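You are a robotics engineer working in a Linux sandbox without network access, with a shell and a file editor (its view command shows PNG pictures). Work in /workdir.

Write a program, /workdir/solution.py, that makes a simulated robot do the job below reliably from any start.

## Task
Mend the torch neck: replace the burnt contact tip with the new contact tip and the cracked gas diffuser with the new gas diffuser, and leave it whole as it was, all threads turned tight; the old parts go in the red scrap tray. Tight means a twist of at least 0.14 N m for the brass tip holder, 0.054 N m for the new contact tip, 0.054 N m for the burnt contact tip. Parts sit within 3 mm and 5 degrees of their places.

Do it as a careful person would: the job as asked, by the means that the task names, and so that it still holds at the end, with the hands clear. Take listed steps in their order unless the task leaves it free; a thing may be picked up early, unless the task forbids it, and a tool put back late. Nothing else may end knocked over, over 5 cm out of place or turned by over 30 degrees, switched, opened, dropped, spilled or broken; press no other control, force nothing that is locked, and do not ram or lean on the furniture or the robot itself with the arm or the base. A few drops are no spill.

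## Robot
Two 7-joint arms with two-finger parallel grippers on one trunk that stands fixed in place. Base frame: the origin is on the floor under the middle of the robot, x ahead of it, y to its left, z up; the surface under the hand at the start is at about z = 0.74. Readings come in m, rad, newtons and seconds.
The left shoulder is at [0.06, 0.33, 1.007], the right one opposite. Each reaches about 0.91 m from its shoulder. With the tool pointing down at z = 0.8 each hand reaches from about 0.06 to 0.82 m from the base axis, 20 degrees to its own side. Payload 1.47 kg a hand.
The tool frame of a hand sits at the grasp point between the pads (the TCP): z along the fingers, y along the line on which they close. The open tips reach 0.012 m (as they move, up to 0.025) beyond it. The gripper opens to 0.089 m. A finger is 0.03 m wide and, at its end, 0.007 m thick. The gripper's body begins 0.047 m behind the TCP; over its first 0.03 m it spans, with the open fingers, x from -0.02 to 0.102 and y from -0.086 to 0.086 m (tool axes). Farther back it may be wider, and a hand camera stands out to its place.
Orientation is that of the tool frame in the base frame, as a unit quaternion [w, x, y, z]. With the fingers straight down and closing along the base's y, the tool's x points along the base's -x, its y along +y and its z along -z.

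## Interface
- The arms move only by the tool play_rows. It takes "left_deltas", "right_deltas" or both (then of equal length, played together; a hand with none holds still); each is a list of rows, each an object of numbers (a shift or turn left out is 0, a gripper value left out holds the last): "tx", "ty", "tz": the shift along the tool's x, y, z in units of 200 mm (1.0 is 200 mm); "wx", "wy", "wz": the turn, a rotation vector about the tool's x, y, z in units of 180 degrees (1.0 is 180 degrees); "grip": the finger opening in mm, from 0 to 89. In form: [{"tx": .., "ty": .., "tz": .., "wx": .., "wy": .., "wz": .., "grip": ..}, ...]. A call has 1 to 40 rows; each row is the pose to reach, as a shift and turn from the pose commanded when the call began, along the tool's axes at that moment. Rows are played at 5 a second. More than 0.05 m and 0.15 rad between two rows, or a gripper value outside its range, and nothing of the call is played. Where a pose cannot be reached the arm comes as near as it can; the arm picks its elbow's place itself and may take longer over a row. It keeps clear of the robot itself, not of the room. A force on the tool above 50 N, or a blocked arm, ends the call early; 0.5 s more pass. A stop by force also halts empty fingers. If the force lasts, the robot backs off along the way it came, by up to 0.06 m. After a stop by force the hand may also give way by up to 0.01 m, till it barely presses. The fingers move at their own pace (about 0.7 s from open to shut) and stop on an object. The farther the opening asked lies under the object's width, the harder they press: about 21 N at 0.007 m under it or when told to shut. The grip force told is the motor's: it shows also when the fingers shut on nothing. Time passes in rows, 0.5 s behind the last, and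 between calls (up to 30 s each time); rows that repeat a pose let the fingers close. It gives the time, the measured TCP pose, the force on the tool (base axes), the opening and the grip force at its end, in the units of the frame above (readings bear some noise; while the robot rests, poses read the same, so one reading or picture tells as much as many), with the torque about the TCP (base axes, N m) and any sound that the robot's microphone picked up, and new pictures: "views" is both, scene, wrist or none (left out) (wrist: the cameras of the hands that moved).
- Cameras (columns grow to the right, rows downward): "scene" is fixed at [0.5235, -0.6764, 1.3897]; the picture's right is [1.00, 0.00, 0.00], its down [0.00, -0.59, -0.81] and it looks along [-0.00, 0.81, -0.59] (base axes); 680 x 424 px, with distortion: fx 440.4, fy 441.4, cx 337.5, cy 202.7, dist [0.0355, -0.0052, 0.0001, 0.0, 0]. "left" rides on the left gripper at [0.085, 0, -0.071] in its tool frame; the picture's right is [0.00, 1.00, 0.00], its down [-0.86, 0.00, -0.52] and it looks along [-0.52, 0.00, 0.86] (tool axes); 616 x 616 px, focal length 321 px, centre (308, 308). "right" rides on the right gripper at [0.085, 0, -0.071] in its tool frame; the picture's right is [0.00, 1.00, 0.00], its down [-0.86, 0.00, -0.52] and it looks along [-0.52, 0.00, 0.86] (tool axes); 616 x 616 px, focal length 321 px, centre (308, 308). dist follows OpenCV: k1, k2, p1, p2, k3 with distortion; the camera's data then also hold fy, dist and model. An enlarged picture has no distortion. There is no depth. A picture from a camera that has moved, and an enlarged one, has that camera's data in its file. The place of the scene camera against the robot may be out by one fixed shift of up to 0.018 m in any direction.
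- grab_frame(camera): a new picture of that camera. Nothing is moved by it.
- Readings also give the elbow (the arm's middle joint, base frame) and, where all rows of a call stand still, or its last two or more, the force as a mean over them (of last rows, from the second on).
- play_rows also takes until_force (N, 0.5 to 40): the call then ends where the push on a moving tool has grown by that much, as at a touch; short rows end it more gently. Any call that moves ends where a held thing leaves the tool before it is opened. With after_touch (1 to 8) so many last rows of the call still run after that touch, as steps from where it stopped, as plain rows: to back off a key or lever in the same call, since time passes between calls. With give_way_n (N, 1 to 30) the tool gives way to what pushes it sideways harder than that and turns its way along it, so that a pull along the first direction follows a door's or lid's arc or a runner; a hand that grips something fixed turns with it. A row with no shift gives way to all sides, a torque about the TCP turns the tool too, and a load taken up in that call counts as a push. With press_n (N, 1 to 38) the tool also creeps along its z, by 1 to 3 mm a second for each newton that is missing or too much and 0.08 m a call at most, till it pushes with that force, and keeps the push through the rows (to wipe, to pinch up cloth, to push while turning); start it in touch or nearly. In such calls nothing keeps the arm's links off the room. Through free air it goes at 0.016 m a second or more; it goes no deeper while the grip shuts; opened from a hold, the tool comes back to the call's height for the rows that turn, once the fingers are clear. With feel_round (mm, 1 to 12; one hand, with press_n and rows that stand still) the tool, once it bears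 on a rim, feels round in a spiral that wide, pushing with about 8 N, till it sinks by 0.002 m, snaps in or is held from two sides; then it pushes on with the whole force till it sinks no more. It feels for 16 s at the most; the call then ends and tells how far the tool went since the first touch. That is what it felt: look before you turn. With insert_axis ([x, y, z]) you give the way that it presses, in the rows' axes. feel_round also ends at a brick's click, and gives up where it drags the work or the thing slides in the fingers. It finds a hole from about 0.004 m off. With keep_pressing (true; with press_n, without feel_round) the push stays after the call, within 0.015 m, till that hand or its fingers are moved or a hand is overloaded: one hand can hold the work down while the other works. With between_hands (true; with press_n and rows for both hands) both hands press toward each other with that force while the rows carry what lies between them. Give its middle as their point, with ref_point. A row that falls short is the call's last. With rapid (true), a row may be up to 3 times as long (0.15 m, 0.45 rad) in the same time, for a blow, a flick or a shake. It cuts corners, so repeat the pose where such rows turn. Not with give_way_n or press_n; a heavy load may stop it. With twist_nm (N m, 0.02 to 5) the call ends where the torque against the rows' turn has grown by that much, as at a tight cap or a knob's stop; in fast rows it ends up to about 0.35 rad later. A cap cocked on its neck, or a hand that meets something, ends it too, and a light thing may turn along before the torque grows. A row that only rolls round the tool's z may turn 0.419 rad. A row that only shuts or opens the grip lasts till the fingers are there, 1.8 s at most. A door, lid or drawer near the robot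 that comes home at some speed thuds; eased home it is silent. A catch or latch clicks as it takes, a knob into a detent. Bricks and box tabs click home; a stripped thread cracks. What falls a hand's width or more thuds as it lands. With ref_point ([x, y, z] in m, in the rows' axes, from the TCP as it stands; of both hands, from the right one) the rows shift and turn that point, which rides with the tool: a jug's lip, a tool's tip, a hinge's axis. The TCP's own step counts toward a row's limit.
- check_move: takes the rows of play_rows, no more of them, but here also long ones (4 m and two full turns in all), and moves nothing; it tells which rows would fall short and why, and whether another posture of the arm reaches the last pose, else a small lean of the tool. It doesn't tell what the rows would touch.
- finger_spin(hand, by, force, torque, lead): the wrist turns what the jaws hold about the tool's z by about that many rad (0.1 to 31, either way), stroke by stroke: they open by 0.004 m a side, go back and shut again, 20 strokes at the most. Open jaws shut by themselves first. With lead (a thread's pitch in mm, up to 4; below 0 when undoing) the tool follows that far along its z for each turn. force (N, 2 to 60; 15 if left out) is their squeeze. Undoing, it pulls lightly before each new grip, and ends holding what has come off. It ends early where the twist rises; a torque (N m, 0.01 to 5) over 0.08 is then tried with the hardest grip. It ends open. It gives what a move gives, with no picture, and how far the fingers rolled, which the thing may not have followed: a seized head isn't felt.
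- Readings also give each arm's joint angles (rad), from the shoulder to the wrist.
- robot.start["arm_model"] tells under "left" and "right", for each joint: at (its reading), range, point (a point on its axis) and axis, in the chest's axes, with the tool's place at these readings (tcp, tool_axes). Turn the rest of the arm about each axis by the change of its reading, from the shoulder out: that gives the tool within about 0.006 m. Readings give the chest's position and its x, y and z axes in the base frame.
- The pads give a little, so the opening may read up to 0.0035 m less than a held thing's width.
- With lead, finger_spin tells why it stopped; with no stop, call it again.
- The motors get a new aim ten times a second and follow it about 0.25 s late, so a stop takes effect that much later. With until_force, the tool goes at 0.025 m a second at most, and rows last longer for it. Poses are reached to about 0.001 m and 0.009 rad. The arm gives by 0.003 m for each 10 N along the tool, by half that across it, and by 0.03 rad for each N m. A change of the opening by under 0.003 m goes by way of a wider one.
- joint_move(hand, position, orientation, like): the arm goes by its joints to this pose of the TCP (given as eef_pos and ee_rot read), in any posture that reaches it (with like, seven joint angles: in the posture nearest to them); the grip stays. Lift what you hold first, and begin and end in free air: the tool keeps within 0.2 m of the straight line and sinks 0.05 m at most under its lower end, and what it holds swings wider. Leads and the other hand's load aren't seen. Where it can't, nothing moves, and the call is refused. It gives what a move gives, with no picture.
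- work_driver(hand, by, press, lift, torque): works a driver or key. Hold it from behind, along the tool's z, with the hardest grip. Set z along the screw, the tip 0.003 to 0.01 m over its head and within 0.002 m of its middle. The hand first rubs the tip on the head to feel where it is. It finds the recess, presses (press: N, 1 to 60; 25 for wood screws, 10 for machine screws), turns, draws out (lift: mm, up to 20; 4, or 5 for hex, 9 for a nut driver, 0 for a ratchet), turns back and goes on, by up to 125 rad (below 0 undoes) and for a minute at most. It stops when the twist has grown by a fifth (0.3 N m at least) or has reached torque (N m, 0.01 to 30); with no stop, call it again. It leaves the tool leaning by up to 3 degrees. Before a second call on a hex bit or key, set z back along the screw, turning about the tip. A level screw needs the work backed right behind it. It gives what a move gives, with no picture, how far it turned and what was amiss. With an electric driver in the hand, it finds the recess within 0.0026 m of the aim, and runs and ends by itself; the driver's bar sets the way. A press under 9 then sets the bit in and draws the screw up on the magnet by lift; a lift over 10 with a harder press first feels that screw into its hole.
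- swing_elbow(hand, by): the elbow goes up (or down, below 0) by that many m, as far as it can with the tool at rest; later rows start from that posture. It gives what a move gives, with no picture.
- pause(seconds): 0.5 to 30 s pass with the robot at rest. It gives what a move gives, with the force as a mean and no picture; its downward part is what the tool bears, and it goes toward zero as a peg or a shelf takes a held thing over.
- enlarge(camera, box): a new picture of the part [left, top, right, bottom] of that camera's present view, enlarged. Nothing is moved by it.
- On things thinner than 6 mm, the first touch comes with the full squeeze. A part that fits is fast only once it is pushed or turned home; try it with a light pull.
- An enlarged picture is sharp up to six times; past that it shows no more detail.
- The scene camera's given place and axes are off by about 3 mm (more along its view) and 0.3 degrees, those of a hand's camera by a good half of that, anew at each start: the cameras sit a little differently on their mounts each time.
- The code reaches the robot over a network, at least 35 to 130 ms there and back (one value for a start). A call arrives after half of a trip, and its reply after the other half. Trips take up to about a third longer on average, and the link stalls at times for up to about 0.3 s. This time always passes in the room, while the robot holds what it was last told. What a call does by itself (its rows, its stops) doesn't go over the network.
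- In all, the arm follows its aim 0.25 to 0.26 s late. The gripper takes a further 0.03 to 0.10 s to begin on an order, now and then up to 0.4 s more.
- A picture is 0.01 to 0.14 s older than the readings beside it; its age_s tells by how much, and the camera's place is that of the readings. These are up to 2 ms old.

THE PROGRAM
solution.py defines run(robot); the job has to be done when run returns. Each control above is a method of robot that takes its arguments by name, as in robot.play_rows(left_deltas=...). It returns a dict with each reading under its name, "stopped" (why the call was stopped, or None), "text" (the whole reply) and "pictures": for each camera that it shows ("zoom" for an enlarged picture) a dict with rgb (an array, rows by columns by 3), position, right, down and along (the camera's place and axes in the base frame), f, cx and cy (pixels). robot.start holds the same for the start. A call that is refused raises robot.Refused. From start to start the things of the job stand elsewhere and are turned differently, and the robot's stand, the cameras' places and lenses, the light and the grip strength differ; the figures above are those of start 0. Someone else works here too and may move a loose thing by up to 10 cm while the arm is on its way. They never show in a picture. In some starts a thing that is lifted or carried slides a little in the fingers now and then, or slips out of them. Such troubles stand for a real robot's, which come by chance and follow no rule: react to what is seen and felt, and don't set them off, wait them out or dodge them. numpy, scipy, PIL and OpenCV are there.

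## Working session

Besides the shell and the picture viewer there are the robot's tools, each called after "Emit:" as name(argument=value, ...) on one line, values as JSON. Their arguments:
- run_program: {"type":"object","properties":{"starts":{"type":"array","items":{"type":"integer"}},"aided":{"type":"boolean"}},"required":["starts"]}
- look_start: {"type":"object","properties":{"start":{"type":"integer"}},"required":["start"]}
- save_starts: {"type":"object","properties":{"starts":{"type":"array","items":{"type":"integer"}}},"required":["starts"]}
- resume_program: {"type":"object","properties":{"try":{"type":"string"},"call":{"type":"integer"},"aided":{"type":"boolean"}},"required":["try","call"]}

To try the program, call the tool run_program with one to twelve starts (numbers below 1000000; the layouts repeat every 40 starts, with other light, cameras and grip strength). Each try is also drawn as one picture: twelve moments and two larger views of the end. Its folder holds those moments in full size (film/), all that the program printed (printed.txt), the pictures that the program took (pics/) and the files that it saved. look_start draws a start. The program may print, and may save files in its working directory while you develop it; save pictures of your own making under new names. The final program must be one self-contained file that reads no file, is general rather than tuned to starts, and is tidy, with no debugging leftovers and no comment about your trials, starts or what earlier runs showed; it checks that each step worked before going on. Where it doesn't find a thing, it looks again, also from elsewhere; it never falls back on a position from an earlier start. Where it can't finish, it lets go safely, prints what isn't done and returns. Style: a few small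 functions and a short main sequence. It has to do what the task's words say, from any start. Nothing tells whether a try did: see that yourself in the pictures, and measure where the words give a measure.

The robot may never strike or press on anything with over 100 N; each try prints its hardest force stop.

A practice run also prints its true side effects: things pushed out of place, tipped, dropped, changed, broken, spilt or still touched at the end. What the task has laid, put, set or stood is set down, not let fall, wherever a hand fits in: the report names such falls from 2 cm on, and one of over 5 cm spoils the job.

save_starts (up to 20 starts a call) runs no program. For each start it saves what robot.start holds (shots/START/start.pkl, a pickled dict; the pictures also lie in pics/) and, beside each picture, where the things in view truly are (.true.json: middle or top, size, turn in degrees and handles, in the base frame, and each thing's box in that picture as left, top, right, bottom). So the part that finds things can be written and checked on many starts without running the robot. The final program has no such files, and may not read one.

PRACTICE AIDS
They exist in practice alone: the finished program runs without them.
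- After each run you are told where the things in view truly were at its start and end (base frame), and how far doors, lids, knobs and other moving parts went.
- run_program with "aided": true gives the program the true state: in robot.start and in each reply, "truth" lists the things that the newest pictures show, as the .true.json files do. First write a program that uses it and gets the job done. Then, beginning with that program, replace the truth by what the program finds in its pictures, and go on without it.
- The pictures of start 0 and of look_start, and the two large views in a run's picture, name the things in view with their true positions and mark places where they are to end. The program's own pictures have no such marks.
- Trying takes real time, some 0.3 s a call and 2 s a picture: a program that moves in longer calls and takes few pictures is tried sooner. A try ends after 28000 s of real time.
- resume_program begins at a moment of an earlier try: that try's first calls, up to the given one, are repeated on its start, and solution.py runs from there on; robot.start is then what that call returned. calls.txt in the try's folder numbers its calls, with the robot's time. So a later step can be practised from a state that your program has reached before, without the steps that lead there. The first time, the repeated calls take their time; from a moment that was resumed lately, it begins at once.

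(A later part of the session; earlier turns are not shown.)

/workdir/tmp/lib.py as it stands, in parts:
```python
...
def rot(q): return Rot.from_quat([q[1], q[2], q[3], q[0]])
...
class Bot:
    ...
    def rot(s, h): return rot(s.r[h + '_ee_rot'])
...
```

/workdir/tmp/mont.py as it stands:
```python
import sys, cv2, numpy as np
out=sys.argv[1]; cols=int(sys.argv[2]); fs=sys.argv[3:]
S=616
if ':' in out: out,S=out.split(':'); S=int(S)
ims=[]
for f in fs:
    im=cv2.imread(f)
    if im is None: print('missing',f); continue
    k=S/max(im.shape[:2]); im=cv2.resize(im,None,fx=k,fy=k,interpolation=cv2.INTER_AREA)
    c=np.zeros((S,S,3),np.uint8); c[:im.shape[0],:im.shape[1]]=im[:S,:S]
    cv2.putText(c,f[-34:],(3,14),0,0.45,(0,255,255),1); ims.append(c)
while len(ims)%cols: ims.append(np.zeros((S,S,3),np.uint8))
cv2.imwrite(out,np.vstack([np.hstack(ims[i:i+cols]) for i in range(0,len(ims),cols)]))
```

```bash
cd /workdir/runs/011_start0; cut -c1-200 printed.txt | sed "s/'size.*'yaw/'yaw/"; python3 ../../tmp/mont.py ../../tmp/a.png:616 3 n?.png g0.png g45.png g12.png
```

```text
    {'name': 'new contact tip', 'centre': [0.595, 0.0, 0.904], 'yaw': -14.0, 'tilt': 0, 'foot_top_z': [0.887, 0.92]}
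    {'name': 'brass tip holder', 'centre': [0.595, 0.0, 0.879], 'yaw': -102.0, 'tilt': 0, 'foot_top_z': [0.864, 0.894]}
    {'name': 'new contact tip', 'centre': [0.595, 0.0, 0.904], 'yaw': -14.0, 'tilt': 0, 'foot_top_z': [0.887, 0.92]}
    {'name': 'brass tip holder', 'centre': [0.595, 0.0, 0.879], 'yaw': -102.0, 'tilt': 0, 'foot_top_z': [0.864, 0.894]}
    {'name': 'new contact tip', 'centre': [0.595, 0.0, 0.904], 'yaw': -14.0, 'tilt': 0, 'foot_top_z': [0.887, 0.92]}
    {'name': 'brass tip holder', 'centre': [0.595, 0.0, 0.879], 'yaw': -102.0, 'tilt': 0, 'foot_top_z': [0.864, 0.894]}
grip t 539.1 [ 0.449  -0.0799  0.7976] rv [0.   0.   0.34] F [-0.1, -0.9, 0.7] T [0.01, -0.04, 0.01] w 0.0264 21.0 stop None []
 t 543.9 [0.5955 0.0007 0.9897] rv [-0.23  0.    0.  ] F [-0.3, -0.5, -0.9] T [0.01, -0.01, 0.01] w 0.0264 21.5 stop None []
put t 549.0 [0.5952 0.0005 0.9254] rv [-0.23  0.11  0.  ] F [-0.9, 0.0, -1.4] T [0.0, -0.02, 0.0] w 0.0264 20.6 stop None []
push t 549.8 [0.595  0.0004 0.9242] rv [-0.23  0.    0.  ] F [0.3, 0.1, -1.0] T [0.0, 0.03, 0.02] w 0.0264 21.0 stop None []
push t 550.5 [0.595  0.0005 0.9219] rv [-0.23  0.    0.  ] F [-0.7, -0.4, -1.4] T [-0.03, 0.0, 0.0] w 0.0264 20.9 stop None []
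push t 551.3 [0.595  0.0002 0.9195] rv [-0.23  0.    0.  ] F [0.3, 1.1, -1.1] T [0.01, -0.03, -0.04] w 0.0264 20.7 stop None []
push t 552.1 [0.5951 0.0003 0.9177] rv [-0.23  0.    0.  ] F [0.3, -0.1, -1.8] T [0.0, -0.01, 0.01] w 0.0264 20.3 stop None []
push t 552.9 [ 0.5952 -0.0001  0.9163] rv [-0.23  0.    0.  ] F [-0.1, -0.5, -0.7] T [0.02, -0.03, -0.01] w 0.0264 21.0 stop None []
push t 553.6 [0.595  0.     0.9138] rv [-0.23  0.11  0.  ] F [0.6, 0.6, -1.9] T [-0.02, -0.01, 0.02] w 0.0264 20.9 stop None []
push t 554.4 [0.5948 0.     0.9117] rv [-0.23  0.11  0.  ] F [0.0, 0.7, -1.1] T [0.01, 0.01, 0.02] w 0.0264 21.1 stop None []
push t 555.2 [0.5947 0.0001 0.9096] rv [-0.11 -0.11  0.  ] F [1.3, -0.1, -0.6] T [-0.02, -0.06, -0.01] w 0.0264 21.1 stop None []
push t 556.0 [0.5952 0.0005 0.9087] rv [-0.23  0.    0.  ] F [0.7, -0.2, -0.3] T [0.06, 0.01, 0.01] w 0.0264 20.9 stop None []
push t 556.7 [0.595  0.0004 0.9077] rv [-0.11  0.    0.  ] F [-0.4, 0.1, 2.6] T [0.03, 0.0, 0.01] w 0.0264 21.2 stop None []
push t 557.5 [0.595  0.0004 0.9067] rv [-0.23 -0.23  0.  ] F [0.6, 0.6, 2.7] T [0.03, -0.03, 0.0] w 0.0264 21.4 stop None []
push t 558.3 [0.5953 0.0004 0.9032] rv [-0.23  0.    0.  ] F [0.9, 0.6, 1.7] T [0.02, 0.02, 0.02] w 0.0264 21.4 stop None []
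push t 559.1 [0.5953 0.0003 0.9017] rv [-0.11  0.    0.  ] F [-0.3, 0.8, 3.5] T [0.06, 0.02, -0.01] w 0.0264 20.9 stop None []
push t 559.8 [0.5953 0.0003 0.9013] rv [-0.11  0.    0.  ] F [-0.7, 1.4, 4.9] T [0.07, 0.04, 0.01] w 0.0264 20.7 stop None []
push t 560.6 [0.5953 0.0003 0.9007] rv [-0.11  0.    0.  ] F [-1.6, 2.1, 7.2] T [0.09, 0.09, 0.0] w 0.0264 20.9 stop None []
push t 561.4 [0.5957 0.0002 0.8999] rv [-0.23 -0.23  0.  ] F [-1.3, 0.0, 8.2] T [0.06, -0.03, -0.02] w 0.0264 20.5 stop None []
    {'name': 'copper nozzle', 'centre': [0.596, 0.0, 0.883], 'yaw': -90.0, 'tilt': 1, 'foot_top_z': [0.842, 0.924]}
press t 566.0 [0.5968 0.0003 0.8823] rv [-0.23 -0.34 -0.11] F [-1.2, 3.1, 13.3] T [0.08, 0.07, -0.02] w 0.0264 21.0 stop None ['heard: snap']
    {'name': 'copper nozzle', 'centre': [0.595, 0.0, 0.878], 'yaw': -90.0, 'tilt': 0, 'foot_top_z': [0.838, 0.919]}
    {'name': 'copper nozzle', 'centre': [0.595, 0.0, 0.878], 'yaw': -90.0, 'tilt': 0, 'foot_top_z': [0.838, 0.919]}
 t 573.2 [ 0.4496 -0.2081  1.1424] rv [ 57.26 -57.4   76.13] F [0.4, 0.1, 0.3] T [0.02, 0.01, -0.02] w 0.0335 0.0 stop None []
{'name': 'brown insulator', 'centre': [0.595, 0.0, 0.86], 'yaw': -90.0, 'tilt': 0, 'foot_top_z': [0.856, 0.864]}
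{'name': 'new gas diffuser', 'centre': [0.595, 0.0, 0.883], 'yaw': 55.0, 'tilt': 0, 'foot_top_z': [0.874, 0.892]}
{'name': 'brass tip holder', 'centre': [0.595, 0.0, 0.879], 'yaw': -102.0, 'tilt': 0, 'foot_top_z': [0.864, 0.894]}
{'name': 'new contact tip', 'centre': [0.595, 0.0, 0.904], 'yaw': -14.0, 'tilt': 0, 'foot_top_z': [0.887, 0.92]}
{'name': 'copper nozzle', 'centre': [0.595, 0.0, 0.878], 'yaw': -90.0, 'tilt': 0, 'foot_top_z': [0.838, 0.919]}
{'name': 'burnt contact tip', 'centre': [0.533, -0.177, 0.76], 'yaw': -76.0, 'tilt': 0, 'foot_top_z': [0.744, 0.777]}
{'name': 'cracked gas diffuser', 'centre': [0.542, -0.217, 0.753], 'yaw': -63.0, 'tilt': 0, 'foot_top_z': [0.744, 0.762]}
{'name': 'neck scrap tray', 'top': [0.532, -0.197, 0.744], 'yaw': -63.0}
{'name': 'red scrap tray', 'centre': [0.532, -0.197, 0.752], 'yaw': -63.0, 'tilt': 0, 'foot_top_z': [0.74, 0.765]}
{'name': 'leaflet', 'centre': [0.869, 0.013, 0.873], 'yaw': -78.0, 'tilt': 0, 'foot_top_z': [0.74, 1.005]}
```

View /workdir/tmp/a.png

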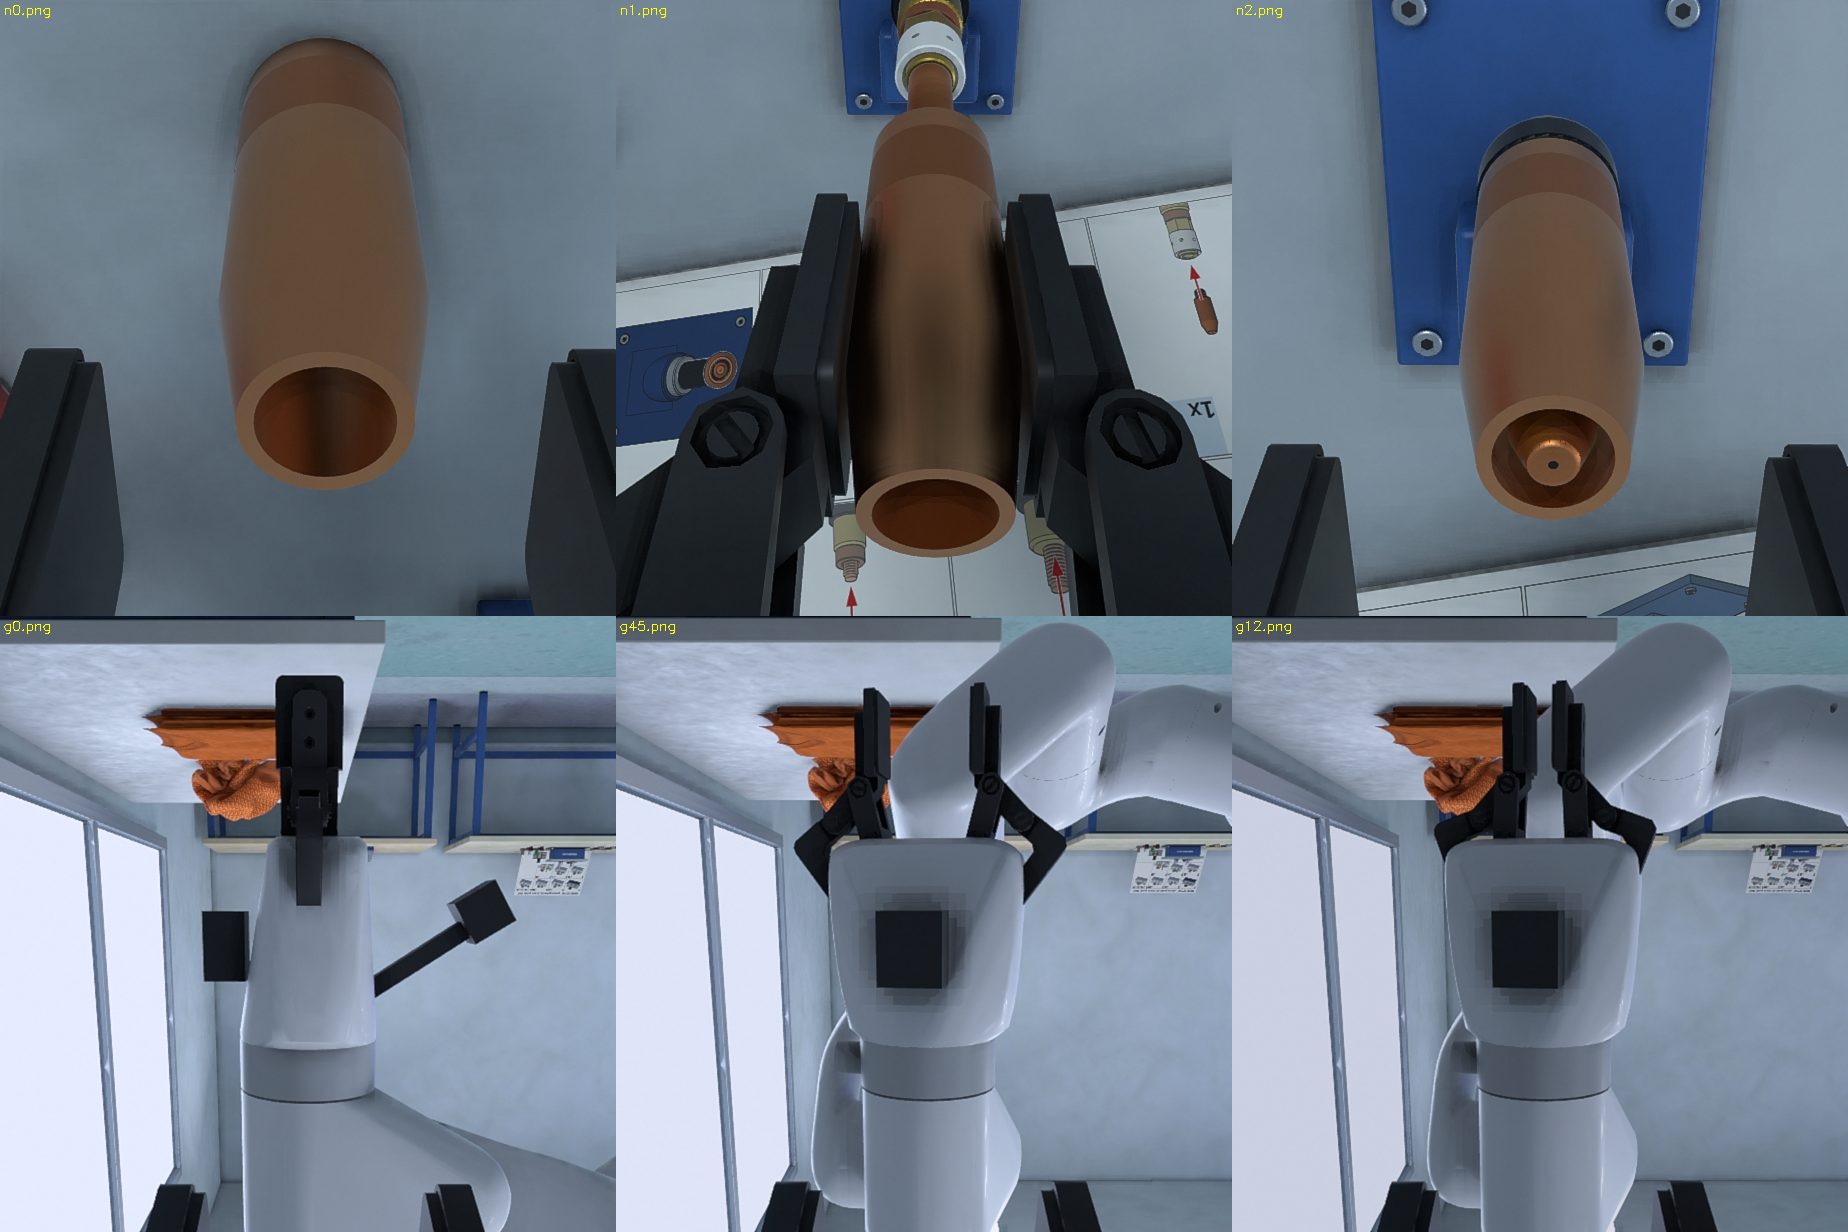

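```bash
cd /workdir; cat > tmp/geo.py <<'E'
import pickle
from lib import *
def bp(name, pts, normal_axis):
    p=pickle.load(open(f'runs/011_start0/{name}.pkl','rb')); R=rot(p['q']); n=R.apply(normal_axis)
    for lab,(u,v),off in pts:
        d=p['along']+p['right']*(u-p['cx'])/p['f']+p['down']*(v-p['cy'])/p['f']
        s=np.sign((p['position']-p['tcp'])@n)
        t=((p['tcp']+s*n*off-p['position'])@n)/(d@n)
        print(name,lab,R.inv().apply(p['position']+t*d-p['tcp']))
bp('g0',[('tip',(276,676-616),.03),('tip',(343,676-616),.03),('body',(266,840-616),.0),('body',(368,840-616),0),('box',(203,911-616),.018),('box',(203,981-616),.018),('fl',(241,1040-616),0),('fl',(376,1040-616),0),('cam',(516,920-616),.015),('cam',(493,880-616),.015),('cam',(447,903-616),.015),('cam',(472,943-616),.015),('strut',(376,985-616),0),('wrist',(510,1190-616),0)],[0,1,0])
bp('g45',[('tip',(864-616,688-616),.0),('tip',(984-616,683-616),0),('fing',(853-616,712-616),0),('knuck',(795-616,846-616),0),('knuck',(1067-616,846-616),0),('body',(830-616,860-616),0),('body',(1024-616,860-616),0),('b',(845-616,1025-616),0),('box',(877-616,911-616),.055),('box',(942-616,987-616),.055),('k',(843-616,785-616),0)],[1,0,0])
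bp('g12',[('tip',(1513-1232,683-616),.0),('fing',(1502-1232,708-616),0),('k',(1493-1232,785-616),0),('knuck',(1435-1232,830-616),0),('knuck',(1656-1232,825-616),0)],[1,0,0])
E
python3 tmp/geo.py
```

```text
g0 tip [-0.0143 -0.03    0.0232]
g0 tip [ 0.0163 -0.03    0.0233]
g0 body [-0.0212  0.     -0.0452]
g0 body [ 0.0316 -0.     -0.045 ]
g0 box [-0.0527 -0.018  -0.0808]
g0 box [-0.0538 -0.018  -0.116 ]
g0 fl [-0.0363  0.     -0.1498]
g0 fl [ 0.0384  0.     -0.1496]
g0 cam [ 0.1073 -0.015  -0.0849]
g0 cam [ 0.0943 -0.015  -0.0653]
g0 cam [ 0.0715 -0.015  -0.0766]
g0 cam [ 0.0854 -0.015  -0.0965]
g0 strut [ 0.0377  0.     -0.1195]
g0 wrist [ 0.1188  0.     -0.2376]
g45 tip [-0.      0.0315  0.0273]
g45 tip [-0.     -0.029   0.0269]
g45 fing [-0.      0.0375  0.0166]
g45 knuck [ 0.      0.0713 -0.0474]
g45 knuck [-0.     -0.0726 -0.0492]
g45 body [-0.      0.0521 -0.0548]
g45 body [ 0.     -0.0511 -0.0558]
g45 b [ 0.      0.0465 -0.1435]
g45 box [-0.055   0.0139 -0.0805]
g45 box [-0.055  -0.017  -0.1153]
g45 k [ 0.      0.0438 -0.0177]
g12 tip [-0.      0.0145  0.0288]
g12 fing [-0.      0.0203  0.0178]
g12 k [ 0.      0.0256 -0.0181]
g12 knuck [-0.      0.0576 -0.0396]
g12 knuck [ 0.     -0.0586 -0.039 ]
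```

```bash
cd /workdir; mkdir -p src; cat > src/a_motion.py <<'E'
import cv2
import numpy as np
from scipy import ndimage
from scipy.optimize import least_squares
from scipy.spatial.transform import Rotation as Rot

UP = np.array([0.0, 0.0, 1.0])
DOWN = Rot.from_quat([0, 1, 0, 0])
TABLE = 0.74
TRAVEL_Z = 1.0


class Stuck(Exception):
    """A step cannot be finished."""


def orient(yaw, pitch=0.0):
    """Tool orientation: turned by yaw about the vertical, leaning by pitch toward its camera (degrees)."""
    return Rot.from_euler('ZY', [yaw, -pitch], degrees=True) * DOWN


def at(point, z):
    return np.array([point[0], point[1], z])


def apart(a, b):
    return float(np.hypot(a[0] - b[0], a[1] - b[1]))


class View:
    """A picture with the place and axes of its camera, corrected by the mount's error."""

    def __init__(self, picture, mount=np.zeros(6)):
        self.picture = picture
        self.rgb = picture['rgb']
        self.f, self.centre = picture['f'], np.array([picture['cx'], picture['cy']]) - 0.5
        axes = np.array([picture['right'], picture['down'], picture['along']]).T
        self.pos = picture['position'] + axes @ mount[:3]
        self.axes = axes @ Rot.from_rotvec(mount[3:]).as_matrix()

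    def pixel(self, points):
        local = (np.asarray(points) - self.pos) @ self.axes
        return self.centre + self.f * local[..., :2] / np.maximum(local[..., 2:], 1e-3)

    def ground(self, pixels, z):
        flat = (np.asarray(pixels, float) - self.centre) / self.f
        rays = np.concatenate([flat, np.ones_like(flat[..., :1])], -1) @ self.axes.T
        return self.pos + rays * (z - self.pos[2]) / np.minimum(rays[..., 2:], -1e-3)


class Hand:
    """One arm with its gripper and camera."""

    def __init__(self, robot, name, readings):
        self.robot, self.name, self.readings = robot, name, readings
        self.side = 1 if name == 'left' else -1
        self.shoulder = np.array(readings['chest position']) + readings['arm_model'][name]['point'][0]
        self.mount = np.zeros(6)
        lens = View(readings['pictures'][name])
        self.lens = (self.rot.inv().apply(lens.pos - self.pos), self.rot.inv().as_matrix() @ lens.axes, lens)

    def call(self, control, **arguments):
        reply = getattr(self.robot, control)(**arguments)
        self.readings.update({key: value for key, value in reply.items() if key != 'pictures'})
        return reply

    def read(self, what):
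        return np.array(self.readings[f'{self.name}_{what}'])

    @property
    def pos(self):
        return self.read('eef_pos')

    @property
    def rot(self):
        return Rot.from_quat(np.roll(self.read('ee_rot'), -1))

    @property
    def width(self):
        return float(self.read('gripper_width'))

    @property
    def angles(self):
        """Yaw, counted through the wrist's whole range, and pitch."""
        yaw, pitch, _ = (self.rot * DOWN.inv()).as_euler('ZYX', degrees=True)
        wound = -np.degrees(self.read('joint angles')[6] + 2.36)
        return yaw + 360 * np.round((wound - yaw) / 360), -pitch

    def reaches(self, pos, rot, limit=0.632):
        along = rot.apply(UP)
        wrist = pos - 0.247 * along - self.shoulder
        depth = wrist @ along
        return 0.25 < np.hypot(depth, np.linalg.norm(wrist - depth * along) - 0.076) < limit

    def play(self, poses, grip=None, **options):
        """Play poses given in the base frame as rows; returns why they stopped, or None."""
        back, rows = self.rot.inv(), []
        for pos, rot in poses:
            steps = np.r_[back.apply(pos - self.pos) / 0.2, (back * rot).as_rotvec() / np.pi]
            rows.append(dict(zip(('tx', 'ty', 'tz', 'wx', 'wy', 'wz'), steps.tolist())))
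            if grip is not None:
                rows[-1]['grip'] = round(grip * 1000, 1)
        return self.call('play_rows', **{f'{self.name}_deltas': rows}, **options)['stopped']

    def glide(self, pos, angles=None, step=0.04, **options):
        """Go along a straight line; returns why it stopped early, or None."""
        angles = np.array(self.angles if angles is None else angles, float)
        while True:
            here, now = self.pos, np.array(self.angles)
            count = int(max(np.linalg.norm(pos - here) / step, np.abs(angles - now).sum() / 7.5)) + 1
            shares = np.arange(1, min(count, 22) + 1) / count
            poses = [(here + s * (pos - here), orient(*(now + s * (angles - now)))) for s in shares]
            stopped = self.play(poses, **options)
            moved = np.linalg.norm(self.pos - here) / step + np.abs(self.angles - now).sum() / 7.5
            if stopped or count <= 22 or moved < 8:
                return stopped

    def settle(self, pos, angles=None, within=0.0004, **options):
        """Go to a pose in free air and correct until the reading agrees."""
        angles = self.angles if angles is None else angles
        for _ in range(6):
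            self.glide(pos, angles, **options)
            miss = (pos - self.pos) * [1, 1, 0.5]
            if np.linalg.norm(miss) < within and (self.rot.inv() * orient(*angles)).magnitude() < 0.012:
                break
        return np.linalg.norm(miss) < 0.004 and (self.rot.inv() * orient(*angles)).magnitude() < 0.04

    def travel(self, pos, angles, **options):
        """Rise, cross above everything on the table and come down at pos."""
        if self.pos[2] < TRAVEL_Z - 0.01:
            self.glide(at(self.pos, TRAVEL_Z))
        above = at(pos, max(pos[2], TRAVEL_Z))
        if not self.settle(above, angles, within=0.003, **options):
            return False
        return pos[2] >= TRAVEL_Z or self.settle(pos, angles, within=0.001)

    def grip(self, width):
        self.play([(self.pos, self.rot)], grip=width)

    def look(self):
        return View(self.call('grab_frame', camera=self.name)['pictures'][self.name], self.mount)

    def zoom(self, point, radius):
        """An enlarged picture of the ball of that radius round a point."""
        offset, axes, lens = self.lens
        local = (self.rot.inv().apply(point - self.pos) - offset) @ axes
        half = int(np.clip(lens.f * radius / local[2], 52, 300))
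        u, v = np.clip(lens.centre + lens.f * local[:2] / local[2], half, len(lens.rgb) - half).astype(int).tolist()
        reply = self.call('enlarge', camera=self.name, box=[u - half, v - half, u + half, v + half])
        return View(reply['pictures']['zoom'], self.mount)
E
cat > tmp/e9.py <<'E'
def run(robot):
    np.set_printoptions(precision=4, suppress=True, linewidth=160)
    rd = dict(robot.start)
    tr = {t['name']: t for t in robot.start['truth']}
    L, R = Hand(robot, 'left', rd), Hand(robot, 'right', rd)
    order = (L, R) if L.pos[1] > -R.pos[1] else (R, L)
    for h in (L, R):
        h.travel(np.array([0.46, 0.2 * h.side, 1.08]), (0, 0))
    for h in (L, R):
        h.look()
        for t in rd['truth']: tr[t['name']] = t
    import json; json.dump(tr, open('truth.json', 'w'))
    T = np.array(tr['copper nozzle']['centre'])
    for h in (L, R):
        for n in ('copper nozzle', 'new contact tip', 'new gas diffuser'):
            h.zoom(np.array(tr[n]['centre']), 0.06)
    for h in (L, R):
        h.travel(np.array([0.38, 0.38 * h.side, 1.05]), (0, 0))
    for h in (L, R):
        top = at(T, 0.919)
        az = np.degrees(np.arctan2(*(T - h.shoulder)[1::-1]))
        for yaw, pitch in ((0, 0), (-90, 0), (-180, 0), (min(az, 20), 30), (-60 if h is L else -30, 25)):
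            p = top - orient(yaw, pitch).apply([0, 0, 0.04])
            if not (h.reaches(p, orient(yaw, pitch)) and h.reaches(at(p, 1.0), orient(yaw, pitch))):
                print(h.name, 'skip', yaw, pitch); continue
            ok = h.travel(p, (yaw, pitch))
            print(h.name, yaw, pitch, ok, h.pos - p, np.array(h.angles), h.read('joint angles'), rd['t'])
            h.zoom(top - [0, 0, 0.015], 0.032)
        h.travel(np.array([0.38, 0.38 * h.side, 1.05]), (0, 0))
        h.grip(0); print('grip force', h.read('gripper_force'), h.width)
    print(robot.check_move(left_deltas=[{'tx': -2.0}])['text'])
    print(robot.check_move(left_deltas=[{'tx': -0.2}]))
E
cat src/a_motion.py tmp/e9.py > solution.py
```

```text
(no output)
```

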